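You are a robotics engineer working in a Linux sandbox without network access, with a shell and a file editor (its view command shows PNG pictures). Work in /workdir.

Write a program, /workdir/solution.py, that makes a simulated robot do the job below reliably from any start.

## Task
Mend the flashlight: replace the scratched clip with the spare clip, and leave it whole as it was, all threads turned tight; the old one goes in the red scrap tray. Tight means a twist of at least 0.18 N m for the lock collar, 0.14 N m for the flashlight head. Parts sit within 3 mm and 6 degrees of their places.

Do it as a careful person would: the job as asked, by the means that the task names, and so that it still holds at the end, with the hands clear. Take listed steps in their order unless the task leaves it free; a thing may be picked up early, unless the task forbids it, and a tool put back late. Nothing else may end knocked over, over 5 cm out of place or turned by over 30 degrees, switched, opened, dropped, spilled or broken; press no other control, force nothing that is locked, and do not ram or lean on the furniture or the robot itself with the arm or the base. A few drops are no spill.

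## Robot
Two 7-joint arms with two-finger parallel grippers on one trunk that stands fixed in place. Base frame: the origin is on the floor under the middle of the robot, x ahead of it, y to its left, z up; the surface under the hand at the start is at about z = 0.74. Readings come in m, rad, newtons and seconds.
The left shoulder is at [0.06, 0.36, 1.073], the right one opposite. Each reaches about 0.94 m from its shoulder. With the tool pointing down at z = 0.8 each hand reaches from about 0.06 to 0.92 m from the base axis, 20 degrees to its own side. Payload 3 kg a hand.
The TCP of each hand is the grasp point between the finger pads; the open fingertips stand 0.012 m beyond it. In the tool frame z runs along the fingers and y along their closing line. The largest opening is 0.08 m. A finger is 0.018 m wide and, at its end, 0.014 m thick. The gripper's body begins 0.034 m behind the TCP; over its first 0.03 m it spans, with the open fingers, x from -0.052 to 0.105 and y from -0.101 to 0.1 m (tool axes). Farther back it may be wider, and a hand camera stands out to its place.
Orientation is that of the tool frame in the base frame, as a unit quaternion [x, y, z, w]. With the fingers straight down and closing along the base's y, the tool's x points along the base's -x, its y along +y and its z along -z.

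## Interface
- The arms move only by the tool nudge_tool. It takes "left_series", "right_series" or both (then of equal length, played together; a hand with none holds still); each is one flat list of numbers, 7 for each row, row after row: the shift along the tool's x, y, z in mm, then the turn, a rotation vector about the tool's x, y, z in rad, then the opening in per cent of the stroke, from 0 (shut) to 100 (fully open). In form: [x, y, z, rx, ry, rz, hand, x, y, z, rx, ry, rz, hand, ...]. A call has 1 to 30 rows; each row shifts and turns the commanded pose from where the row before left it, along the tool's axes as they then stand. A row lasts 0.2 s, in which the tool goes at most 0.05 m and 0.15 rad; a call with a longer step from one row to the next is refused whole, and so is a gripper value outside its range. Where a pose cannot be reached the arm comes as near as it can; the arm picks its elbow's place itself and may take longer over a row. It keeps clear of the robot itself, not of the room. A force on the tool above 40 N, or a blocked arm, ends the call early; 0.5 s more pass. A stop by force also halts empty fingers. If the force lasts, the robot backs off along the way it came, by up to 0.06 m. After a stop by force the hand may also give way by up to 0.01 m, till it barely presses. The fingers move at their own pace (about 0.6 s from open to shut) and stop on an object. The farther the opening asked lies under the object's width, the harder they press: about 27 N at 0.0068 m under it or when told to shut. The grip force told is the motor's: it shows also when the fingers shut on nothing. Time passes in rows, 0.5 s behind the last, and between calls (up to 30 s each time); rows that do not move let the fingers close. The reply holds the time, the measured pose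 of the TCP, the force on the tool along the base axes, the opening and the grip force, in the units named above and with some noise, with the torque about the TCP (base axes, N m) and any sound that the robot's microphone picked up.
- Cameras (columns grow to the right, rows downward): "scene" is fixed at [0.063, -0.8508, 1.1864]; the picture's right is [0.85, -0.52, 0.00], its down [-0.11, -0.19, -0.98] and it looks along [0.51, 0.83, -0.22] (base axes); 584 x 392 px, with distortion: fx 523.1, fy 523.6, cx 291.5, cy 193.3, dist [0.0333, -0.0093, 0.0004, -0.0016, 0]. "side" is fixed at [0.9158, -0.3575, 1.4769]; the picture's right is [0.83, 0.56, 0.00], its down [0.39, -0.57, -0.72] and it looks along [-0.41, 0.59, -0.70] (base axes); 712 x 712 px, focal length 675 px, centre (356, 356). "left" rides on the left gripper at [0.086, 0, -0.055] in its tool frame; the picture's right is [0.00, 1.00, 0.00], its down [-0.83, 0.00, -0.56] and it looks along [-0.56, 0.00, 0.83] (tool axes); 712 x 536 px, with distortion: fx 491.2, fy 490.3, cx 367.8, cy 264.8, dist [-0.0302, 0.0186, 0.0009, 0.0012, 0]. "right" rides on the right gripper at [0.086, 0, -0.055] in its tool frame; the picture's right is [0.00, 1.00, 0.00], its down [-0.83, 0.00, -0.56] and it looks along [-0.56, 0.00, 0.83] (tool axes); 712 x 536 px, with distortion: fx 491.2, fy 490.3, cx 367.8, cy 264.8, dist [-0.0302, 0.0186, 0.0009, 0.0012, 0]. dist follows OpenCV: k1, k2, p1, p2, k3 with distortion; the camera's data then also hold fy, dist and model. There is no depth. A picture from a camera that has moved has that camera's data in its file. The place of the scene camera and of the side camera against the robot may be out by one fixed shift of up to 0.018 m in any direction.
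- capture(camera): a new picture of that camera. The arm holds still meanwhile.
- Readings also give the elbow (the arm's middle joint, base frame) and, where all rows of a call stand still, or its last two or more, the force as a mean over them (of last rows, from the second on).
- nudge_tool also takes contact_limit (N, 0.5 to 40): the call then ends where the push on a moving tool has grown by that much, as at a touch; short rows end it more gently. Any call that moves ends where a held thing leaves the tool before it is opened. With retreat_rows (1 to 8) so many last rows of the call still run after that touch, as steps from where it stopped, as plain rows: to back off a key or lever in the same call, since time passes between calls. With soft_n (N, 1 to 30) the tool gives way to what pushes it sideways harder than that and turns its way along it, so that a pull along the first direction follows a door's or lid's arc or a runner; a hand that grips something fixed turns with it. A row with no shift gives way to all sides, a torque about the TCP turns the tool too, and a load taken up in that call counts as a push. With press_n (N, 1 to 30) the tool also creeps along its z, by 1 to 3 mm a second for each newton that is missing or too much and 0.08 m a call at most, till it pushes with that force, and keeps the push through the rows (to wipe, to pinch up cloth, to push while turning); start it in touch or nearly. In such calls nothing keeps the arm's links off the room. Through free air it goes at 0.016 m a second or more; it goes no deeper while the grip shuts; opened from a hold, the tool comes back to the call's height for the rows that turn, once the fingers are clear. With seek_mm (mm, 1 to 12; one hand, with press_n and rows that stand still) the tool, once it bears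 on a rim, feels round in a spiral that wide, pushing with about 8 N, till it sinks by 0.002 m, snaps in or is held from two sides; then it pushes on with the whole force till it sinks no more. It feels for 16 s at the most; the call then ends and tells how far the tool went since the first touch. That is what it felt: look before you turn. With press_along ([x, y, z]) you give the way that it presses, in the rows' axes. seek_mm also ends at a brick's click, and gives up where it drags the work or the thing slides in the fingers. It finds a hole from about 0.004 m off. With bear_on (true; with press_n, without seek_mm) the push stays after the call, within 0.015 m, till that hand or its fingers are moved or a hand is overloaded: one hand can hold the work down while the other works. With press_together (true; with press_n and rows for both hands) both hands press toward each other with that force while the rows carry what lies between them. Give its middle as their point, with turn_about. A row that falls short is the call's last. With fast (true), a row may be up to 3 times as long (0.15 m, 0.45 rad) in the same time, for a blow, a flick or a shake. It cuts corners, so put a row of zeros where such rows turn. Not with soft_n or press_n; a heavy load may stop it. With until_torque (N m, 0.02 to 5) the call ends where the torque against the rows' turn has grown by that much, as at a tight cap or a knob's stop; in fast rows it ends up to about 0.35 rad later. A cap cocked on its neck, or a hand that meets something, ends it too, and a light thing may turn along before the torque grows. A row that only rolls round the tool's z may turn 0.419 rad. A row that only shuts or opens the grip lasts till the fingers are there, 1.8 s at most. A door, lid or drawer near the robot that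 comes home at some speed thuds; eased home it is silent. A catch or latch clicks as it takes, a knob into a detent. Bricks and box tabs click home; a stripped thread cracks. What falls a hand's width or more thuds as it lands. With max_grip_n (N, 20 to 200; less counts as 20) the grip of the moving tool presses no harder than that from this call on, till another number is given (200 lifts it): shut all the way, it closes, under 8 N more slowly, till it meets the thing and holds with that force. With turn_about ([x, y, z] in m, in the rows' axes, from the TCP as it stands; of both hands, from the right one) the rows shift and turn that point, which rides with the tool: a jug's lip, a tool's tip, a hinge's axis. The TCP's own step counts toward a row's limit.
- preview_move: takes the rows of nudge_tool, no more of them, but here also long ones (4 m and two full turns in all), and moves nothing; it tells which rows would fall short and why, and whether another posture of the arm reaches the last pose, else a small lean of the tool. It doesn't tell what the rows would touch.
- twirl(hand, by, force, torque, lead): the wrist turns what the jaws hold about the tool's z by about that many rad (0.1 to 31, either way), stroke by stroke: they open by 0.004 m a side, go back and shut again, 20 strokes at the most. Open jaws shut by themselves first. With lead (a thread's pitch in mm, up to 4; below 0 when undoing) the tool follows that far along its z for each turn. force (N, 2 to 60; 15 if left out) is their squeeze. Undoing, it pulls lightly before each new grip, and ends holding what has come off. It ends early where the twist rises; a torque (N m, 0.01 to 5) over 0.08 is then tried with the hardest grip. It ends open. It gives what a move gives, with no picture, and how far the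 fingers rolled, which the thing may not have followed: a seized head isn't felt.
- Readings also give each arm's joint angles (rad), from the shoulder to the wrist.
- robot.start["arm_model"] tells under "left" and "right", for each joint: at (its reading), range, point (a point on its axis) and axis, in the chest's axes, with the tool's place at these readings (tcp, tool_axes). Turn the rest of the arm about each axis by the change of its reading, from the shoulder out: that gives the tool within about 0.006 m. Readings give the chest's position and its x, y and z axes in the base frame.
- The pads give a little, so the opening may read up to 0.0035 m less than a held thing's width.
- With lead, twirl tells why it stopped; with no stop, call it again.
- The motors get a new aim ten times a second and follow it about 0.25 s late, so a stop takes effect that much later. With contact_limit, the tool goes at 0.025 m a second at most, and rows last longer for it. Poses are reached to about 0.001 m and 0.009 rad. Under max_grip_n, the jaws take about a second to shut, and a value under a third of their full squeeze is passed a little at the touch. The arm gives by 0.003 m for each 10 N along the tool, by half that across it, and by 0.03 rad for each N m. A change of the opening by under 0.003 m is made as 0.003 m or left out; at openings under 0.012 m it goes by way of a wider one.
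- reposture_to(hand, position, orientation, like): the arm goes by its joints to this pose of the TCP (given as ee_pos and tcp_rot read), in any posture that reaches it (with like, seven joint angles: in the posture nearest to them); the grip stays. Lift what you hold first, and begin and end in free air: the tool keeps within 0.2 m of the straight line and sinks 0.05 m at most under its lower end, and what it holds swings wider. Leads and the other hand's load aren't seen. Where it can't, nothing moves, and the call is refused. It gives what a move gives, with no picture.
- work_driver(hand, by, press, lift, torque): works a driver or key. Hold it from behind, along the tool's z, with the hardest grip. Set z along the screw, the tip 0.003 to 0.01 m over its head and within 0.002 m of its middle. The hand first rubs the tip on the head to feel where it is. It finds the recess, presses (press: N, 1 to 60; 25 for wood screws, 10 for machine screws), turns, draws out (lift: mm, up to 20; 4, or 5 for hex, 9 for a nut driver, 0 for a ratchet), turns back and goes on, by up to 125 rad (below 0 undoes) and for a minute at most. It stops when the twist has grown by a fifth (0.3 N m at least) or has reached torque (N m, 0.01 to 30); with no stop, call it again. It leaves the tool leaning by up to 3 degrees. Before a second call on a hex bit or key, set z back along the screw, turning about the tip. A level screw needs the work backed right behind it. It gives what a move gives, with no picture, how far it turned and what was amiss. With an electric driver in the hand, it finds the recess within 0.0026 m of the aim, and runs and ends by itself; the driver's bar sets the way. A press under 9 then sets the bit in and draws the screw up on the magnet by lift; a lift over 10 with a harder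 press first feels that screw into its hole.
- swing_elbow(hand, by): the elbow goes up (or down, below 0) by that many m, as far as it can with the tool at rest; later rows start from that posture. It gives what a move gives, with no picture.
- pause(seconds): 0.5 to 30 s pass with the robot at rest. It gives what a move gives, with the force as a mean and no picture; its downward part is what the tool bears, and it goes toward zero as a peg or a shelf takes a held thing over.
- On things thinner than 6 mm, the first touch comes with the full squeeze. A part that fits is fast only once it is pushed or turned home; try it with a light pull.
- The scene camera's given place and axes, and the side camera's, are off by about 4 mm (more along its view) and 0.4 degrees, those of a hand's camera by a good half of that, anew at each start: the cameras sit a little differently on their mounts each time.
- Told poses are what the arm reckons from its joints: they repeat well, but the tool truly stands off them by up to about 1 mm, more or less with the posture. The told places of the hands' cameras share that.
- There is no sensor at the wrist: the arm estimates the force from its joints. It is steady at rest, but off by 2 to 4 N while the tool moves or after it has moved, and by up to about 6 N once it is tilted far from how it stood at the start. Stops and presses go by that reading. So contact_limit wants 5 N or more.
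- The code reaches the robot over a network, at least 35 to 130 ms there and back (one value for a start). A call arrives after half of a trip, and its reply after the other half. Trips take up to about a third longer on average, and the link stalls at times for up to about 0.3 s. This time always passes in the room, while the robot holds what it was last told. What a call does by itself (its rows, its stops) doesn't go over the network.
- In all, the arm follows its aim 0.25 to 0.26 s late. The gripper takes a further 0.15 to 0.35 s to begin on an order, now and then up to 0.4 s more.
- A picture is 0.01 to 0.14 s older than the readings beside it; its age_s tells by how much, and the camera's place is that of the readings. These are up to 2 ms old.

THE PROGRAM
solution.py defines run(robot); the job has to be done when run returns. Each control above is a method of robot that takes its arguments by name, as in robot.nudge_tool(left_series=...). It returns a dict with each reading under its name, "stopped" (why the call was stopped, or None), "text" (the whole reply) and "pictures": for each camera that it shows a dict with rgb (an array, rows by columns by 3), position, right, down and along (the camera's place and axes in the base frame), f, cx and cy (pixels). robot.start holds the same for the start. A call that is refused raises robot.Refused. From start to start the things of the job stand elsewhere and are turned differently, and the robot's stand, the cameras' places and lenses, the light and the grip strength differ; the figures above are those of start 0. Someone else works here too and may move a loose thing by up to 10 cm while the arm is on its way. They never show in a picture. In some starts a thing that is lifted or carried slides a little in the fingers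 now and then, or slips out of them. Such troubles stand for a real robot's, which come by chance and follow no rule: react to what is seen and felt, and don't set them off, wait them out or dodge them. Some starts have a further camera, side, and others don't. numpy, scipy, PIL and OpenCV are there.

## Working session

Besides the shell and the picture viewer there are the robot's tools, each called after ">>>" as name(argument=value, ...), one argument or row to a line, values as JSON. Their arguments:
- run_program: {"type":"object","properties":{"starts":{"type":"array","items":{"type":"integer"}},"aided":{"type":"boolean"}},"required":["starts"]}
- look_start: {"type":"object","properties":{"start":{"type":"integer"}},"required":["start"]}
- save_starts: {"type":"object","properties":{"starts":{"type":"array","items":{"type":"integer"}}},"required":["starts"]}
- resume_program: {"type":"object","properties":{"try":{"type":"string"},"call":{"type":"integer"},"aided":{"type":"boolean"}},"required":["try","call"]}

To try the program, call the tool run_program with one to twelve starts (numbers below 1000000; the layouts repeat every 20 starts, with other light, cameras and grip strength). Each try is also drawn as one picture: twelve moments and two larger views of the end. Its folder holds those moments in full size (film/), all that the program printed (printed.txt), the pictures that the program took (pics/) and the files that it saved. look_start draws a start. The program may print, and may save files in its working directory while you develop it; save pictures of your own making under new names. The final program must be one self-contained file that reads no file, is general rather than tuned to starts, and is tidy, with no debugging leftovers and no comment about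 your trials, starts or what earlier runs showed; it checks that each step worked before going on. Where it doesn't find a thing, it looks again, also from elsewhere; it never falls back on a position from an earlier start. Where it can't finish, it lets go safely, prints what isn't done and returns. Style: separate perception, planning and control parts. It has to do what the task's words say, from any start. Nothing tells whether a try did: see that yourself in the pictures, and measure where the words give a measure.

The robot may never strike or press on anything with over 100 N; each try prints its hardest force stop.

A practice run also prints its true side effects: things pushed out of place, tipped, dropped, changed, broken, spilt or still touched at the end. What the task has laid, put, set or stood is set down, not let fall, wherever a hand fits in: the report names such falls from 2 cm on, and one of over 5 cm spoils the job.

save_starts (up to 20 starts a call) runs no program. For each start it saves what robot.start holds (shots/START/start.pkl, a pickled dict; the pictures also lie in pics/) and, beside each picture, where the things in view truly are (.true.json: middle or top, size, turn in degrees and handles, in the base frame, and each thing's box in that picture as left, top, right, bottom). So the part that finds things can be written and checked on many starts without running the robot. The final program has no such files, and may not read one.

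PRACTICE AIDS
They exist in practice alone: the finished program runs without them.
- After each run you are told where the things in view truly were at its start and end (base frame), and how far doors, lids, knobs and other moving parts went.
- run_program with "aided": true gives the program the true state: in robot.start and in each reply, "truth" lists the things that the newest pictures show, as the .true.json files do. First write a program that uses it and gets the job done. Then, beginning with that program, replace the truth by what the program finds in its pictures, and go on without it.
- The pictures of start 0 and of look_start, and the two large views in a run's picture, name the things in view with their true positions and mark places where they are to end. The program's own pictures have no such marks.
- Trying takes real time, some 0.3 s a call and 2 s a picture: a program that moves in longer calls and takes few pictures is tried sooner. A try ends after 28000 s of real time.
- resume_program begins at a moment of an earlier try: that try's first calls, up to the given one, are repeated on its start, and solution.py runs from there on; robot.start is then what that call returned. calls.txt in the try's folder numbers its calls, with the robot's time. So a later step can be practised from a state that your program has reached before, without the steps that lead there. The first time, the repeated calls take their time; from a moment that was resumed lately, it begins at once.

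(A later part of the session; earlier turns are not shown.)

```bash
cd /workdir; cat src/40_things.py src/45_scene.py
```

```text
# ======================================================================================
# Perception: finding the things
# ======================================================================================

ON_A_PLANE = np.array([0.005, 0.005, 0.0, 0.0, 0.0, 0.1])
ANY_WAY = np.array([0.004, 0.004, 0.004, 0.15, 0.15, 0.15])
GOOD_FIT = 0.55
SLIDES = [(sunk, swing) for swing in (0, 0.15, -0.15) for sunk in (0, 0.003, 0.006)]


def turned(rest, count, span=2 * np.pi):
    """A resting pose turned to evenly spaced headings."""
    return [upright((0, 0), 0, yaw) @ rest for yaw in np.arange(count) * span / count]


def unhidden(view, hidden_by):
    """Mask of the pixels that neither the fingers nor the given (shape, pose) pairs cover."""
    mask = view.open_view
    for shape, where in hidden_by:
        mask = mask * (1 - paint(view, apply(where, shape.faces), 0, mask.shape, 1))
    return mask


def silhouette(view, shape, where, margin):
    """Mask of a shape in a window round it, and the window's corner."""
    faces = apply(where, shape.faces)
    pixels = view.project(faces).reshape(-1, 2)
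    corner = np.floor(pixels.min(0)).astype(int) - margin
    window = np.minimum(np.ceil(pixels.max(0)).astype(int) + margin - corner, view.size)
    return paint(view, faces, corner, window[::-1], 1), corner


def cut_out(image, corner, shape):
    shift = np.float32([[1, 0, -corner[0]], [0, 1, -corner[1]]])
    return cv2.warpAffine(image, shift, shape[::-1], flags=cv2.INTER_NEAREST)


def match(view, evidence, shape, where, search):
    """Slide a shape over the picture by up to search metres: its best pose and score (up to 1)."""
    middle = apply(where, shape.points.mean(0))
    scale = view.scale(middle)
    rim, search = int(0.003 * scale) + 2, int(search * scale) + 2
    body, corner = silhouette(view, shape, where, rim)
    if body.sum() < 20:
        return where, 0.0
    halo = cv2.dilate(body, np.ones((2 * rim + 1,) * 2)) - body
    template = (body / body.sum() - halo / max(halo.sum(), 1)).astype(np.float32)
    window = cut_out(evidence, corner - search, tuple(np.add(body.shape, 2 * search)))
    _, score, _, best = cv2.minMaxLoc(cv2.matchTemplate(window, template, cv2.TM_CCORR))
    pixel = view.project(middle)
    shift = view.on_plane(pixel + best - search, middle[2]) - view.on_plane(pixel, middle[2])
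    return shifted(where, shift), score


def candidates(view, shape, rests, hidden_by=()):
    """For each patch of a shape's colour, the resting pose that explains it best; the best first."""
    evidence = (view.colours[shape.colour] - 0.5) * unhidden(view, hidden_by)
    _, _, stats, centres = cv2.connectedComponentsWithStats((evidence > 0).astype(np.uint8))
    size = np.ptp(shape.points, axis=0).max()
    found = []
    for (_, _, width, height, area), centre in zip(stats[1:], centres[1:]):
        if area < 40:
            continue
        middles = [apply(rest, shape.points.mean(0)) for rest in rests]
        guesses = [shifted(rest, view.on_plane(centre, middle[2]) - middle)
                   for rest, middle in zip(rests, middles)]
        if not 0.15 < area / max(silhouette(view, shape, guesses[0], 1)[0].sum(), 1) < 5:
            continue
        search = max(size / 3, max(width, height) / view.scale(guesses[0][:3, 3]) - size / 2)
        where, score = max((match(view, evidence, shape, guess, min(search, 0.05)) for guess in guesses),
                           key=lambda result: result[1])
        foot = view.project([(*where[:2, 3], BENCH)])
        if score > 0.25 and view.sample(view.paper, foot)[0] < 0.5:
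            found.append((where, score))
    return sorted(found, key=lambda result: -result[1])


def sightings_of(view, shape, rests, hidden_by=(), least_score=0.0, cores=()):
    """Poses of what looks like a shape in one of the given resting poses; the best first.

    cores are shapes that stand in its hole.
    """
    for guess, score in candidates(view, shape, rests, hidden_by)[:4]:
        reach = np.clip(0.003 * view.scale(guess[:3, 3]), 6, 14)
        covers = [*hidden_by, *((core, guess) for core in cores)]
        where, support = fit_pose([view], [shape], guess, ON_A_PLANE, covers, reach)
        if score > least_score and support > GOOD_FIT:
            yield where


def crossing(views, points):
    """Where the sight lines from two cameras through two points come nearest, and how near."""
    eyes = np.array([view.camera[:3, 3] for view in views])
    rays = np.subtract(points, eyes)
    shares = np.linalg.lstsq(rays.T * (1, -1), eyes[1] - eyes[0], rcond=None)[0]
    ends = eyes + shares[:, None] * rays
    return ends.mean(0), distance(*ends)


def locate(views, part, near):
    """From two pictures: the pose of a part that lies any way up near a point, and its support."""
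    guesses = []
    for rotation, shape in part.rests:
        evidence = [(view.colours[shape.colour] - 0.5) * view.open_view for view in views]
        middle = shape.points.mean(0)
        for rest in turned(pose(rotation=rotation), 1 if part.is_round and rotation[2, 2] ** 2 > 0.5 else 24):
            guess = shifted(rest, near - apply(rest, middle))
            found, scores = zip(*(match(view, image, shape, guess, 0.035) for view, image in zip(views, evidence)))
            point, miss = crossing(views, [apply(where, middle) for where in found])
            guesses.append((sum(scores) - 30 * miss, shifted(guess, point - near)))
    guesses.sort(key=lambda guess: -guess[0])
    fits = [fit_pose(views, part.details, guess, ANY_WAY) for _, guess in guesses[:14]]
    return max(fits, key=lambda fit: fit[1])


def lies_in_tray(view, tray, hidden_by):
    """Whether something that is not red lies in the tray."""
    pixels = view.project(apply(tray, box(range(-50, 51), range(-40, 41), (14,))).reshape(101, 81, 3))
    seen = view.sample(cv2.erode(unhidden(view, hidden_by), np.ones((7, 7))), pixels) > 0.5
    redness = view.sample(view.tones[0].astype(np.float32), pixels)[seen]
    return seen.any() and np.sum(redness < 0.5 * np.median(redness)) > 200


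def has_wooden_core(view, where, height):
    """Tells the spare clip, which shows the peg in its middle, from the top with its reflector."""
    core = apply(where, box((-5, 0, 5), (-5, 0, 5), (height / MM,)))
    return view.sample(view.colours["wood"], view.project(core)).mean() > 0.6


def find_fixture(view):
    """Pose of the blue fixture that has a flashlight standing in it, or None."""
    for guess, _ in candidates(view, FIXTURE, turned(upright((0, 0), BENCH), 12, np.pi))[:3]:
        where, support = fit_pose([view], [FIXTURE], guess, ON_A_PLANE, [(FLASHLIGHT, guess)], reach=8)
        _, crowned = fit_pose([view], [BEZEL], raised(where, 0.123), ON_A_PLANE, reach=8)
        if min(support, crowned) > GOOD_FIT:
            return where
    return None


def bench_points(centre, radius, step):
    offsets = np.mgrid[-radius:radius:step, -radius:radius:step].reshape(2, -1).T
    offsets = offsets[np.linalg.norm(offsets, axis=1) < radius]
    return np.column_stack([centre[:2] + offsets, np.full(len(offsets), BENCH)])


def find_card(view, around):
    """Pose of the leaning instruction card's lower edge, with x pointing behind it, or None."""
    points = bench_points(around, 0.4, 0.005)
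    white = view.sample(view.paper * view.colours["white"], view.project(points))
    points = points[(white > 0.5) & (points[:, 0] > around[0]), :2]
    if len(points) < 200:
        return None
    edges = []
    for yaw in np.radians(np.arange(-45, 46, 2)):
        depths = (points - around[:2]) @ direction(yaw)
        front = np.percentile(depths, 0.5)
        edges.append((np.sum(depths < front + 0.015), yaw, front))
    _, yaw, front = max(edges)
    return upright(around[:2] + front * direction(yaw), BENCH, yaw)


def is_bare(view, xy, radius, hidden_by=(), least_seen=0.95):
    """Whether a round patch of the bench is seen to be free."""
    pixels = view.project(bench_points(np.asarray(xy), radius, 0.004))
    seen = view.sample(unhidden(view, hidden_by), pixels) > 0.5
    wood = view.sample(view.colours["wood"], pixels) > 0.3
    return seen.mean() > least_seen and wood[seen].mean() > 0.97


def best_heading(views, shape, guesses, hidden_by):
    """The heading, near one of the guessed poses, that suits a shape best; and its support."""
    results = []
    for guess in guesses:
        def place(numbers, guess=guess):
            return moved(guess, (0, 0, 0, 0, 0, 0.2 * numbers[0]))

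        numbers, support = adjust([(view, shape, place, hidden_by) for view in views], 1, 12)
        results.append((part_yaw(place(numbers)), support))
    return max(results, key=lambda result: result[1])


def fit_grasp(view, shapes, grasp):
    """The tool's pose in the frame of a held part, and its support.

    The part may have sunk between the pads, and swung about the line that joins them.
    """
    spread = np.array([0.0007, 0.0004, 0.002, 0.01, 0.06, 0.03])
    pads = view.tool @ pose((0, 0, 0.008))
    down = pads[:3, :3].T @ -UP
    best, most = grasp, 0.0
    for sunk, swing in SLIDES:
        def place(numbers, start=np.r_[sunk * down, 0, swing, 0]):
            return pads @ moved(np.eye(4), start + numbers * spread) @ inverse(pads) @ view.tool @ inverse(grasp)

        numbers, support = adjust([(view, shape, place, ()) for shape in shapes], 6, 12)
        if support > most + 0.03:
            best, most = inverse(place(numbers)) @ view.tool, support
        if most > 0.9:
            break
    return best, most


def went_along(before, after, points, hidden_by):
    """Whether surface points moved with the camera between two pictures, rather than standing still."""
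    mask = cv2.erode(unhidden(before, hidden_by), np.ones((9, 9)))
    carried, standing = before.project(points), after.project(points)
    seen = np.minimum(before.sample(mask, carried), before.sample(mask, standing)) > 0.5
    colours = before.sample(before.rgb, carried)
    changes = [np.abs(after.sample(after.rgb, pixels) - colours)[seen].sum() for pixels in (carried, standing)]
    return changes[0] < changes[1]


def calibrate(views, fixture, crown, crown_pose):
    """How a hand's camera sits on its mount, from pictures of the flashlight taken all round.

    crown is the shape uppermost on the barrel. Returns the change to the mount, the poses of the
    fixture and the crown, and the support.
    """
    spread = np.r_[np.array([3, 3, 4, 5, 5, 5, 5, 5, 30, 5, 5]), [0.2] * 3 * len(views)] * MM

    def unpack(numbers):
        values = numbers * spread
        (x, y, yaw, crown_x, crown_y), jitter = values[6:11], values[11:].reshape(-1, 3)
        return (moved(np.eye(4), values[:6]), moved(fixture, (x, y, 0, 0, 0, yaw)),
                shifted(crown_pose, (crown_x, crown_y, 0)), jitter)

    def placer(index, which):
        def place(numbers):
            change, *poses, jitter = unpack(numbers)
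            camera = views[index].camera
            return camera @ inverse(camera @ change) @ shifted(poses[which], jitter[index])
        return place

    sightings = []
    for index, view in enumerate(views):
        sightings += [(view, FIXTURE_TOP, placer(index, 0), [(FLASHLIGHT, fixture)]),
                      (view, crown, placer(index, 1), ())]
    numbers, support = adjust(sightings, len(spread), 24)
    return (*unpack(numbers)[:3], support)
def resting(shape, rotation, height):
    """Pose in which a turned shape rests on a level surface, centred over the origin."""
    points = shape.faces.reshape(-1, 3) @ rotation.T
    middle = (points.min(0) + points.max(0)) / 2
    return pose((-middle[0], -middle[1], height - points[:, 2].min()), rotation)


class Scene:
    """What is known of the things on the bench."""

    def __init__(self):
        self.top = Part(
            "top", look=BEZEL, body=TOP, details=(BEZEL_RIM, HEAD, TOP),
            rests=[(LEVEL, BEZEL), (ON_ITS_SIDE, COLLAR), (UPSIDE_DOWN, COLLAR)],
            width=0.040, seat=BENCH + 0.123, tips=0.0207)
        self.lanyard = Part(
            "lanyard ring", look=LANYARD, body=LANYARD, details=(LANYARD,), rests=[(LEVEL, LANYARD)],
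            width=0.033, seat=BENCH + 0.117, tips=0.0004,
            yaws=(90, 75, 105, 62, 118, -90, -75, -105, -62, -118))
        self.grip = Part(
            "grip ring", look=GRIP, body=GRIP, details=(GRIP,), rests=[(LEVEL, GRIP)],
            width=0.042, seat=BENCH + 0.109, tips=0.0)
        self.old = Part(
            "scratched clip", look=OLD_CLIP, body=CLIP, details=(OLD_CLIP, CLIP),
            rests=[(rest, OLD_CLIP) for rest in CLIP_RESTS],
            width=0.034, seat=BENCH + 0.105, tips=-0.0075, yaws=(0, 15, -15), leans=(20, 30))
        self.spare = Part(
            "spare clip", look=SPARE_CLIP, body=CLIP, details=(SPARE_CLIP, CLIP),
            rests=[(rest, SPARE_CLIP) for rest in CLIP_RESTS],
            width=0.034, seat=BENCH + 0.105, tips=-0.006,
            yaws=(0, 15, -15, 30, -30, 180, 160, -160), leans=(0, 6, 12, 18, 25, -12, -25), place="peg")
        self.parts = [self.top, self.lanyard, self.grip, self.old, self.spare]
        self.fixture = self.axis = self.tray = self.peg = self.card = self.overview = None

    def stack(self, without=None):
        return [part for part in self.parts if part.place == "flashlight" and part is not without]

    def covers(self, wanted=None):
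        """What may hide a thing in a picture, as (shape, pose) pairs."""
        covers = [(part.body, part.where) for part in self.parts
                  if part is not wanted and part.place in ("hand", "flashlight")]
        return covers + [(BARREL, upright(self.axis, BENCH))]

    def covers_on_barrel(self, part):
        """What stands above a seated part."""
        neck = column((12.2, part.height / MM), (12.2, (NECK_TOP - part.seat) / MM))
        above = [(other.body, other.where) for other in self.stack() if other.seat > part.seat]
        return above + [(Shape(None, neck), part.seated(self.axis))]

    def set_axis(self, xy):
        self.axis = np.array(xy[:2])
        for part in self.stack():
            before = part.seated(self.axis) if part.where is None else part.where
            part.where = upright(self.axis, before[2, 3], part_yaw(before))

    def crown(self):
        """The shape uppermost on the barrel, and its pose."""
        if self.top.place == "flashlight":
            return BEZEL, self.top.where
        return BORE, upright(self.axis, NECK_TOP)

    def summit(self):
        crown, where = self.crown()
        return apply(where, (0, 0, crown.points[:, 2].max()))

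    def measure_axis(self, view):
        """The barrel has some play in its socket, so its upper end is measured anew each time."""
        held = [(part.body, part.where) for part in self.parts if part.place == "hand"]
        crown, guess = self.crown()
        where, support = fit_pose([view], [crown], guess, (0.003, 0.003, 0, 0, 0, 0), held, reach=14)
        if support > GOOD_FIT:
            self.set_axis(where[:, 3])
        return support > GOOD_FIT

    def measure_whole(self, views):
        """From pictures all round the closed flashlight: how high the top is, and where eye and clip point."""
        top, clip = self.top, self.stack()[-1]
        where, crowned = fit_pose(views, [BEZEL], top.where, (0.002, 0.002, 0.003, 0, 0, 0))
        guesses = [upright(self.axis, self.lanyard.seat, yaw) for yaw in np.arange(12) * np.pi / 6]
        eye, support = best_heading(views, EYE, guesses, self.covers_on_barrel(self.lanyard))
        if crowned < GOOD_FIT or support < 0.4:
            return False
        guess = upright(self.axis, clip.seat, eye) if clip is self.old else clip.where
        facing = max(views, key=lambda view: (self.axis - view.camera[:2, 3]) @ guess[:2, 0])
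        leg, support = best_heading([facing], OLD_LEG if clip is self.old else SPARE_LEG, [guess],
                                    self.covers_on_barrel(clip))
        top.where = upright(self.axis, where[2, 3])
        self.lanyard.where = upright(self.axis, self.lanyard.seat, eye)
        clip.where = upright(self.axis, clip.seat, leg) if support > 0.45 else guess
        return True

    def note_homes(self):
        """The parts are to end the way they sit now."""
        self.lanyard.home_yaw = part_yaw(self.lanyard.where)
        self.old.home_yaw = self.spare.home_yaw = part_yaw(self.old.where)
        self.top.where = self.top.seated(self.axis)

    def measure_seated(self, view, part):
        """Measure the uppermost part on the barrel; tells whether it is seen there."""
        if not self.measure_axis(view):
            return False
        if part is self.top:
            return True
        best, most = None, 0.38
        for turn in (0, 0.22, -0.22, 0.44, -0.44):
            where, support = fit_pose([view], part.details, moved(part.where, (0, 0, 0, 0, 0, turn)),
                                      (0.0004, 0.0004, 0.002, 0, 0, 0.1), self.covers_on_barrel(part))
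            if support > most + 0.05:
                best, most = where, support
            if most > 0.7 or part.is_round:
                break
        if best is not None:
            part.where = best if abs(best[2, 3] - part.seat) > 0.002 else upright(best[:, 3], part.seat, part_yaw(best))
        return best is not None

    def barrel_stayed(self, before, after, held):
        """From pictures before and after a small lift: whether the barrel kept its place."""
        toward = heading(before.camera[:2, 3] - self.axis)
        points = []
        for height in np.arange(BENCH + 0.06, NECK_TOP + 0.003, 0.0005):
            rings = [part for part in self.stack(held) if 0 <= height - part.seat < part.height]
            radius = rings[0].width / 2 if rings else 0.015 if height < self.old.seat else 0.012
            points += [(*(self.axis + radius * direction(toward + turn)), height) for turn in np.arange(-6, 7) / 6]
        covers = [(held.body, held.where)]
        return not went_along(before, after, np.array(points), covers)

    def find_on_bench(self, view, part):
        rests = turned(upright((0, 0), BENCH), 1 if part.is_round else 24)
        for where in sightings_of(view, part.look, rests, self.covers(part), 0.42 if part is self.top else 0):
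            if part is not self.top or not has_wooden_core(view, where, 0.038):
                part.where = upright(where[:, 3], BENCH, part_yaw(part.where if part.is_round else where))
                return True
        return False

    def find_on_peg(self, view):
        rests = [upright((0, 0), PEG_SEAT)]
        for where in sightings_of(view, SPARE_RING, rests, self.covers(), cores=[PEG_TIP]):
            if has_wooden_core(view, where, 0.007):
                self.peg = upright(where[:, 3], BENCH, 0 if self.peg is None else part_yaw(self.peg))
                self.spare.where = raised(self.peg, PEG_SEAT - BENCH)
                self.measure_leg(view)
                return True
        return False

    def measure_leg(self, view):
        """Which way the spare clip points on its peg; tells whether that is now known exactly.

        The leg is shiny: it stands out well only when seen from the front.
        """
        xy = self.peg[:2, 3]
        facing = heading(xy - view.camera[:2, 3])
        guesses = [upright(xy, PEG_SEAT, facing + turn) for turn in np.radians(range(-70, 71, 20))]
        yaw, support = best_heading([view], SPARE_LEG, guesses, [(PEG_HEAD, guesses[0])])
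        if support > 0.38:
            self.peg, self.spare.where = upright(xy, BENCH, yaw), upright(xy, PEG_SEAT, yaw)
        return support > 0.6 and abs(wrap(yaw - facing)) < 0.6

    def find_part(self, view, part):
        """Look for a loose part anywhere in a picture; tells whether it was found."""
        return self.find_on_peg(view) if part.place == "peg" else self.find_on_bench(view, part)

    def find_on_barrel(self, view, part):
        """Whether a lost part has fallen straight down onto its seat."""
        height = part.seat + (THREAD_LENGTH if part is self.top else 0)
        part.place, part.where = "flashlight", upright(self.axis, height, part_yaw(part.where))
        if not self.measure_seated(view, part):
            part.place = "lost"
        return part.place == "flashlight"

    def suspects(self, view, part):
        """Points on the bench where something looks like a lost part, any way up; the likeliest first."""
        covers = self.covers() + [(other.body, other.where) for other in self.parts
                                  if other.place in ("bench", "tray", "peg")]
        found = []
        for rotation, shape in part.rests:
            rests = turned(resting(part.body, rotation, BENCH), 18)
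            found += [(score, apply(where, shape.points.mean(0)))
                      for where, score in candidates(view, shape, rests, covers)]
        points = []
        for _, point in sorted(found, key=lambda result: -result[0]):
            if distance(point[:2], self.axis) < 0.4 and all(distance(point, other) > 0.04 for other in points):
                points.append(point)
        return points

    def find_fallen(self, views, part, near):
        """Whether two pictures show a lost part near a point."""
        where, support = locate(views, part, near)
        lowest = apply(where, part.body.points)[:, 2].min()
        if support < GOOD_FIT or lowest < BENCH - 0.005:
            return False
        if tilt(where) < 0.1 and lowest < BENCH + 0.002:
            part.place, part.where = "bench", upright(where[:, 3], BENCH, part_yaw(where))
        else:
            part.place, part.where = "astray", where
        return True

    def find_tray(self, view):
        rests = turned(upright((0, 0), BENCH), 18, np.pi)
        where = next(sightings_of(view, TRAY, rests, self.covers()), None)
        if where is None and self.tray is not None:
            where, support = fit_pose([view], [TRAY], self.tray, ON_A_PLANE, self.covers())
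            where = where if support > GOOD_FIT else None
        if where is not None:
            self.tray = where
        return where is not None

    def update(self, view):
        """Take in a picture from high up; returns the loose things that it shows."""
        self.overview = view
        card = find_card(view, self.fixture[:3, 3])
        if card is not None:
            self.card = card
        seen = [part for part in self.parts if part.place in ("peg", "bench") and self.find_part(view, part)]
        return seen + ([TRAY] if self.find_tray(view) else [])
```

```bash
cd /workdir; cat src/10_geometry.py src/20_models.py src/30_view.py
```

```text
"""Mend the flashlight: swap its scratched pocket clip for the spare one.

The barrel stands in a bolted fixture. On its neck sit, from below: the clip, the orange grip
ring, the green lanyard ring and the lock collar, which carries the lamp module and the head.
Turning the head unscrews head, lamp and collar as one piece, called the top here. The robot
parks the top and both rings on the bench, lays the old clip in the tray, fits the spare clip,
and builds the flashlight up again.

Lengths are in metres, angles in radians, poses are 4 x 4 matrices in the base frame.
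"""

from dataclasses import dataclass
from functools import cached_property

import cv2
import numpy as np
from scipy import ndimage
from scipy.spatial.transform import Rotation


class Trouble(Exception):
    """A step did not work."""


# ======================================================================================
# Geometry
# ======================================================================================

MM = 0.001
UP = np.array([0.0, 0.0, 1.0])
TOOL_DOWN = np.diag([-1.0, 1.0, -1.0])


def pose(position=(0, 0, 0), rotation=None):
    matrix = np.eye(4)
    matrix[:3, 3] = position
    if rotation is not None:
        matrix[:3, :3] = rotation
    return matrix


def rotation_about(vector):
    return Rotation.from_rotvec(vector).as_matrix()


def rotation_vector(matrix):
    return Rotation.from_matrix(matrix[:3, :3]).as_rotvec()


def inverse(matrix):
    return pose(-matrix[:3, :3].T @ matrix[:3, 3], matrix[:3, :3].T)


def apply(matrix, points):
    return np.asarray(points) @ matrix[:3, :3].T + matrix[:3, 3]


def shifted(matrix, shift):
    return pose(matrix[:3, 3] + shift, matrix[:3, :3])


def raised(matrix, height):
    return shifted(matrix, height * UP)


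def moved(matrix, change):
    """A pose shifted by three numbers and turned about its own origin by three more."""
    return pose(matrix[:3, 3] + change[:3], rotation_about(change[3:]) @ matrix[:3, :3])


def upright(xy, z, yaw=0.0):
    """Pose of a part whose axis is vertical."""
    return pose((xy[0], xy[1], z), rotation_about(yaw * UP))


def tool_pose(position, yaw=0.0, lean=0.0):
    """Tool pointing down; a positive lean points the fingers away from the hand's camera."""
    return pose(position, rotation_about(yaw * UP) @ rotation_about((0, -lean, 0)) @ TOOL_DOWN)


def swung(matrix, pivot, turn):
    """A pose turned by a rotation vector about a point."""
    return pose(pivot, rotation_about(turn)) @ shifted(matrix, -np.asarray(pivot))


def spaced(start, end, step):
    """Values after start up to end, at most step apart."""
    return np.linspace(start, end, int(abs(end - start) / step) + 2)[1:]


def wrap(angle, period=2 * np.pi):
    return (angle + period / 2) % period - period / 2


def heading(vector):
    return float(np.arctan2(vector[1], vector[0]))


def direction(angle):
    return np.array([np.cos(angle), np.sin(angle)])


def part_yaw(matrix):
    return heading(matrix[:3, 0])


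def tool_yaw(matrix):
    return heading(matrix[:3, 1]) - np.pi / 2


def tilt(matrix):
    """Angle between a part's axis and the vertical."""
    return float(np.arccos(np.clip(matrix[2, 2], -1, 1)))


def lean_of(tool):
    """Angle between the fingers and straight down."""
    return np.pi - tilt(tool)


def distance(a, b):
    return float(np.linalg.norm(np.asarray(a) - np.asarray(b)))


def turn_between(a, b):
    return float(np.linalg.norm(rotation_vector(a[:3, :3].T @ b[:3, :3])))


# ======================================================================================
# Shapes of the things (profiles and corners in millimetres)
# ======================================================================================


def quads(grid):
    corners = [grid[:-1, :-1], grid[:-1, 1:], grid[1:, 1:], grid[1:, :-1]]
    return np.stack(corners, 2).reshape(-1, 4, 3) * MM


def lathe(profile, centre=(0, 0), sides=48):
    """Faces of the solid swept by a list of (radius, height) round a vertical axis."""
    circle = direction(np.linspace(0, 2 * np.pi, sides + 1)).T
    return quads(np.array([[(*(centre + radius * spoke), z) for spoke in circle] for radius, z in profile]))


def tube(inner, outer, height, bevel, centre=(0, 0), sides=48):
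    """A ring whose hole is bevelled at both ends."""
    profile = [(outer, 0), (outer, height), (inner + bevel, height), (inner, height - bevel),
               (inner, bevel), (inner + bevel, 0), (outer, 0)]
    return lathe(profile, centre, sides)


def slab(half_x, half_y, heights, corner=0.0):
    """A rectangular block with round corners; with a single height, a flat plate."""
    bend = direction(np.linspace(0, np.pi / 2, 4)).T * corner + (half_x - corner, half_y - corner)
    quarter = np.vstack([np.linspace((half_x, 0), bend[0], 7)[:-1], bend[:-1],
                         np.linspace(bend[-1], (0, half_y), 7)[:-1]])
    half = np.vstack([quarter, [(0, half_y)], quarter[:0:-1] * (-1, 1)])
    rim = np.vstack([half, -half, half[:1]])
    layers = [(0, heights[0])] + [(1, z) for z in heights] + [(0, heights[-1])]
    return quads(np.array([[(*(scale * point), z) for point in rim] for scale, z in layers]))


def clip_leg(top):
    section = [(-19.3, -4.9), (-19.3, 4.9), (-17.5, 4.9), (-17.5, -4.9), (-19.3, -4.9)]
    return quads(np.array([[(x, y, z) for x, y in section] for z in np.linspace(-56, top, 21)]))


def box(xs, ys, zs):
    return np.array([(x, y, z) for x in xs for y in ys for z in zs], float) * MM


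class Shape:
    """Faces of one colour, or of none in particular, with their edges."""

    def __init__(self, colour, *pieces):
        self.colour = colour
        self.faces = np.concatenate(pieces)
        edges = np.stack([self.faces, np.roll(self.faces, 1, axis=1)], 2).reshape(-1, 2, 3)
        _, first = np.unique(edges.mean(1).round(6) + 0.0, axis=0, return_index=True)
        self.edges = edges[first]
        self.points = self.edges.mean(1)


def finger_blocks(gap):
    """Corners, in the tool frame, of the convex blocks that make up both fingers."""
    half = gap / 2 / MM
    for sign in (-1, 1):
        yield box((-10, 10), (sign * (half - 0.3), sign * (half + 17)), (-9, 13))
        yield np.vstack([box((-12, 12), (sign * (half + 5), sign * (half + 18)), (-6,)),
                         box((-13, 13), (sign * (half + 5), sign * (half + 30)), (-36,))])


def column(*profile):
    """A rough solid of revolution, for what hides or blocks other things."""
    return lathe([(0, profile[0][1]), *profile, (0, profile[-1][1])], sides=24)


BENCH = 0.74
NECK_TOP = BENCH + 0.132
PEG_SEAT = BENCH + 0.076
TRAY_FLOOR = BENCH + 0.004
THREAD_PITCH = 0.001
THREAD_LENGTH = 0.003
THREAD_DRAG = np.radians(2)  # how far tightening the top turns the rings under it

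FIXTURE = Shape("blue", slab(32, 32, [25.8]), slab(12, 54, [4]))
FIXTURE_TOP = Shape("blue", slab(32, 32, [25.8]))
TRAY = Shape("red", slab(55, 45, [0, 25], 10))
BEZEL = Shape("black", lathe([(0, 33.3), (20.3, 33.3), (20.3, 37.6), (19.9, 38), (0, 38)]))
BEZEL_RIM = Shape(None, lathe([(14.8, 35.4), (14.8, 38), (19.9, 38), (20.3, 37.6), (20.3, 33.6)]))
BORE = Shape("dark", lathe([(0, -0.8), (8.45, -0.8)]))
EYE = Shape("green", tube(3, 6, 6, 0.5, (0, -21.4), 20))
LANYARD = Shape("green", tube(12.6, 17.3, 6, 1), EYE.faces)
GRIP = Shape("orange", tube(12.5, 21.3, 8, 1.2))
OLD_LEG = Shape("pale", clip_leg(-2))
SPARE_LEG = Shape("dark", clip_leg(-2))
SPARE_RING = Shape("black", tube(12.5, 17.3, 4, 0.4))
OLD_CLIP = Shape("grey", SPARE_RING.faces, clip_leg(4))
SPARE_CLIP = Shape("black", OLD_CLIP.faces)
COLLAR = Shape("grey", column((17.6, 0), (17.6, 11.1)))

PEG_TIP = Shape(None, column((12.2, 4), (12.2, 7)))
PEG_HEAD = Shape(None, column((17.3, 0), (17.3, 4)), PEG_TIP.faces)
HEAD = Shape(None, column((20, 11.1), (20, 33.6), (20.3, 33.6), (20.3, 38)))
TOP = Shape(None, COLLAR.faces, HEAD.faces)
CLIP = Shape(None, OLD_CLIP.faces)
BARREL = Shape(None, column((15, 26), (15, 105), (12, 105), (12, 132)))
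FLASHLIGHT = Shape(None, column((20, 26), (20, 108), (22, 109), (22, 161)), EYE.faces + 0.117 * UP)

LEVEL = np.eye(3)
ON_ITS_SIDE = rotation_about((0, -np.pi / 2, 0))
UPSIDE_DOWN = rotation_about((np.pi, 0, 0))
CLIP_LYING = np.radians(56)
CLIP_RESTS = [rotation_about((0, CLIP_LYING, 0)), LEVEL, UPSIDE_DOWN,
              *(ON_ITS_SIDE @ rotation_about(roll * UP) for roll in np.radians((44, -44, 0)))]


@dataclass(eq=False)
class Part:
    """A piece that the robot handles. Its origin is the middle of its underside."""

    name: str
    look: Shape  # what it is recognised by
    rests: list  # the ways it can lie after a fall, each with what it is then recognised by
    body: Shape
    details: tuple  # the shapes whose outlines tell its pose from close by
    width: float
    seat: float  # height of its origin on the flashlight
    tips: float  # how far the fingertips stay above its origin
    yaws: tuple = ()  # headings of the hand that can take it; none for a round part
    leans: tuple = (0, 10)
    place: str = "flashlight"  # or peg, bench, tray, hand, lost, or astray: found, but not lying properly
    where: np.ndarray = None
    home_yaw: float = 0.0

    @property
    def is_round(self):
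        return not self.yaws

    @property
    def height(self):
        return self.body.points[:, 2].max()

    def seated(self, xy):
        return upright(xy, self.seat, self.home_yaw)
# ======================================================================================
# Perception: pictures and outlines
# ======================================================================================


def ramp(values, low, high):
    """0 at low, 1 at high; low may be the greater of the two."""
    return np.clip((values - low) / (high - low), 0, 1)


class View:
    """A picture with its camera, and maps that tell how well each pixel fits a colour."""

    def __init__(self, picture, camera=None, tool=None, gap=None):
        self.rgb = cv2.GaussianBlur(picture["rgb"].astype(np.float32), (0, 0), 0.8)
        self.camera = told_camera(picture) if camera is None else camera
        self.tool, self.gap = tool, gap
        self.focal = np.array([picture["f"], picture.get("fy", picture["f"])])
        self.centre = np.array([picture["cx"], picture["cy"]])
        self.distortion = np.array(picture.get("dist", np.zeros(5)), float)
        self.size = np.array(self.rgb.shape[1::-1])

    def project(self, points):
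        """Pixels of points; those behind or far beside the camera land far outside."""
        local = apply(inverse(self.camera), points)
        x, y = np.moveaxis(local[..., :2] / np.maximum(local[..., 2:], 0.005), -1, 0)
        k1, k2, p1, p2, k3 = self.distortion
        r2 = np.minimum(x * x + y * y, 1.5)
        radial = 1 + r2 * (k1 + r2 * (k2 + r2 * k3))
        cross = np.clip(2 * x * y, -1.5, 1.5)
        u = x * radial + p1 * cross + p2 * (r2 + 2 * np.minimum(x * x, 1.5))
        v = y * radial + p2 * cross + p1 * (r2 + 2 * np.minimum(y * y, 1.5))
        pixels = np.stack([u, v], -1) * self.focal + self.centre
        return np.where(local[..., 2:] > 0.005, pixels, -1e4)

    def scale(self, point):
        """Pixels per metre at a point."""
        return self.focal[0] / distance(point, self.camera[:3, 3])

    def on_plane(self, pixel, height):
        """The point at a given height that a pixel shows."""
        ray = self.camera[:3, :3] @ (*(np.subtract(pixel, self.centre) / self.focal), 1.0)
        return self.camera[:3, 3] + ray * (height - self.camera[2, 3]) / min(ray[2], -0.05)

    def sample(self, image, pixels, outside=0.0):
        pixels = np.asarray(pixels, np.float32)
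        flat = pixels.reshape(-1, pixels.shape[-2], 2)
        values = cv2.remap(image, flat, None, cv2.INTER_LINEAR,
                           borderMode=cv2.BORDER_CONSTANT, borderValue=outside)
        return values.reshape(pixels.shape[:-1] + image.shape[2:])

    @cached_property
    def open_view(self):
        mask = np.ones(self.rgb.shape[:2], np.float32)
        if self.tool is not None:
            for corners in finger_blocks(self.gap):
                pixels = self.project(apply(self.tool, corners)).round().astype(np.int32)
                cv2.fillConvexPoly(mask, cv2.convexHull(pixels), 0.0)
        return mask

    @cached_property
    def tones(self):
        """Log red/green, log green/blue and brightness, all relative to the bench's wood."""
        logs = np.log(self.rgb + 4)
        a, b = logs[..., 0] - logs[..., 1], logs[..., 1] - logs[..., 2]
        light = self.rgb.mean(2)
        wood = (a > 0.08) & (a < 0.55) & (b > 0.18) & (b < 0.65) & (light > 80)
        if wood.mean() < 0.02:
            return a - 0.22, b - 0.33, light / 140
        return a - np.median(a[wood]), b - np.median(b[wood]), light / np.median(light[wood])

    @cached_property
    def colours(self):
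        a, b, light = self.tones
        lit = ramp(light, 0.04, 0.10)
        maps = {
            "green": ramp(0.75 * b - a, 0.12, 0.36) * ramp(a, 0.05, -0.1) * lit,
            "orange": ramp(a, 0.18, 0.38) * ramp(b, -0.08, 0.1) * lit,
            "red": ramp(a, 0.30, 0.55) * ramp(b, 0.15, -0.02) * lit,
            "blue": ramp(a + b, -0.68, -0.98) * ramp(b, -0.3, -0.42) * lit,
            "black": ramp(light + 0.3 * np.clip(a + b, -0.55, 0.2), 0.38, 0.08),
            "dark": ramp(np.log(light + 0.02), -0.6, -2.2),
            "pale": ramp(light - 0.8 * (a + b), 0.3, 1.3),
            "grey": ramp(np.hypot(a + 0.2, b + 0.32), 0.32, 0.18) * ramp(light, 0.15, 0.3),
            "white": ramp(b, -0.14, -0.2) * ramp(np.abs(a + 0.16), 0.2, 0.12) * ramp(light, 0.5, 0.7),
            "wood": ramp(np.hypot(a - 0.03, b - 0.03), 0.24, 0.18) * ramp(light, 0.25, 0.4),
        }
        return {name: image.astype(np.float32) for name, image in maps.items()}

    @cached_property
    def paper(self):
        """Mask of large white sheets, with whatever is printed on them."""
        white = ((self.colours["white"] > 0.5) & (self.open_view > 0.5)).astype(np.uint8)
        white = cv2.morphologyEx(white, cv2.MORPH_OPEN, np.ones((7, 7)))
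        white = cv2.morphologyEx(white, cv2.MORPH_CLOSE, np.ones((11, 11)))
        mask = np.zeros(white.shape, np.float32)
        for contour in cv2.findContours(white, cv2.RETR_EXTERNAL, cv2.CHAIN_APPROX_SIMPLE)[0]:
            if cv2.contourArea(contour) > 4000:
                cv2.fillConvexPoly(mask, cv2.convexHull(contour), 1.0)
        return mask


def told_camera(picture):
    axes = np.column_stack([picture["right"], picture["down"], picture["along"]])
    return pose(picture["position"], Rotation.from_matrix(axes).as_matrix())


def paint(view, faces, corner, shape, zoom):
    """Mask of faces (in the base frame) in a zoomed window of the picture."""
    mask = np.zeros(shape, np.uint8)
    pixels = np.clip((view.project(faces) - corner) * zoom, -2e4, 2e4)
    for face in (pixels * 8).round().astype(np.int32):
        cv2.fillConvexPoly(mask, face, 1, shift=3)
    return mask


def outline(view, shape, where, hidden_by=()):
    """Visible outline of a shape: its points, their pixels and the outward normals there."""
    zoom = 3
    ends = view.project(apply(where, shape.edges))
    pixels, along = ends.mean(1), ends[:, 1] - ends[:, 0]
    length = np.linalg.norm(along, axis=1, keepdims=True)
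    normals = along[:, ::-1] * (1, -1) / np.maximum(length, 1e-6)
    usable = (length[:, 0] > 0.5) & np.all((pixels > 3) & (pixels < view.size - 4), axis=1)
    if not usable.any():
        return np.zeros((0, 3)), np.zeros((0, 2)), np.zeros((0, 2))
    points, pixels, normals = shape.points[usable], pixels[usable], normals[usable]
    corner = pixels.min(0) - 8
    window = ((pixels.max(0) + 8 - corner) * zoom).astype(int)[::-1]

    def at(mask, step):
        column, row = ((pixels + step * normals - corner) * zoom).round().astype(int).T
        return mask[row, column].astype(int)

    body = paint(view, apply(where, shape.faces), corner, window, zoom)
    side = at(body, -0.9) - at(body, 0.9)
    keep = (side != 0) & (at(body, -3) - at(body, 3) == side)
    keep &= view.sample(view.open_view, pixels + 3 * side[:, None] * normals) > 0.5
    for other, other_pose in hidden_by:
        cover = paint(view, apply(other_pose, other.faces), corner, window, zoom)
        keep &= at(cover, -4) + at(cover, 0) + at(cover, 4) == 0
    return points[keep], pixels[keep], (normals * side[:, None])[keep]


def find_edges(view, colour, pixels, normals, reach):
    """Along each normal, where the colour ends, and how distinctly (0 to 1).

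    Without a colour, as for bright metal, any change in the picture counts.
    """
    steps = np.arange(-reach - 4, reach + 4.1, 0.5)
    lines = pixels[:, None] + steps[None, :, None] * normals[:, None]
    rgb = np.sqrt(view.sample(view.rgb, lines))
    if colour is None:
        profile = ndimage.uniform_filter1d(rgb, 5, axis=1)
        drop = np.tanh(np.linalg.norm(profile[:, :-8] - profile[:, 8:], axis=2) / 3)
    else:
        profile = ndimage.uniform_filter1d(view.sample(view.colours[colour], lines), 5, axis=1)
        drop = profile[:, :-8] - profile[:, 8:]
    steps = steps[4:-4]
    best = np.argmax(drop * (1 - 0.3 * np.abs(steps) / (reach + 2)), axis=1)
    contrast = ((rgb[:, 3:-5] - rgb[:, 5:-3]) ** 2).sum(2) ** 2
    contrast *= np.abs(steps - steps[best, None]) <= 1.5
    offsets = (contrast * steps).sum(1) / (contrast.sum(1) + 1e-9)
    return offsets, np.clip(drop[np.arange(len(best)), best], 0, 1)


def adjust(sightings, count, reach):
    """Numbers, of about unit size, that lay outlines on the edges in the pictures.

    Each sighting is (view, shape, place, hidden_by), where place gives the shape's pose for a set
    of numbers. One more number allows for blur, which makes things look a little fatter or thinner.
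    Also returns the share of the outlines that then lies on an edge.
    """
    numbers, support = np.zeros(count), 0.0
    for search in (reach, reach, reach / 2, max(reach / 4, 3), 3):
        slopes, offsets, strengths = [], [], []
        for view, shape, place, hidden_by in sightings:
            points, pixels, normals = outline(view, shape, place(numbers), hidden_by)
            if len(points) == 0:
                continue
            offset, strength = find_edges(view, shape.colour, pixels, normals, search)
            here, *nudged = [view.project(apply(place(numbers + step), points))
                             for step in np.vstack([np.zeros(count), 0.01 * np.eye(count)])]
            slopes.append(((np.array(nudged) - here) * normals).sum(2).T / 0.01)
            offsets.append(offset + ((pixels - here) * normals).sum(1))
            strengths.append(strength)
        if sum(map(len, offsets)) < 10:
            return np.zeros(count), 0.0
        slope, offset, strength = np.vstack(slopes), np.hstack(offsets), np.hstack(strengths)
        slope = np.column_stack([slope, np.full(len(slope), 0.6)])
        step = np.zeros(count + 1)
        for width in np.geomspace(search, max(search / 6, 0.7), 8):
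            weight = strength / (1 + ((offset - slope @ step) / width) ** 2) ** 2 / 4
            step = np.linalg.solve(slope.T @ (weight[:, None] * slope) + np.eye(count + 1),
                                   slope.T @ (weight * offset) - (*numbers, 0))
        numbers = numbers + step[:-1]
        support = float(np.mean((np.abs(offset - slope @ step) < 1.5) & (strength > 0.15)))
    return numbers, support


def fit_pose(views, shapes, guess, spread, hidden_by=(), reach=12):
    """Pose of a thing's shapes near guess, and its support; spread bounds three shifts and three turns."""

    def place(numbers):
        return moved(guess, numbers * spread)

    numbers, support = adjust([(view, shape, place, hidden_by) for view in views for shape in shapes], 6, reach)
    return place(numbers), support
```

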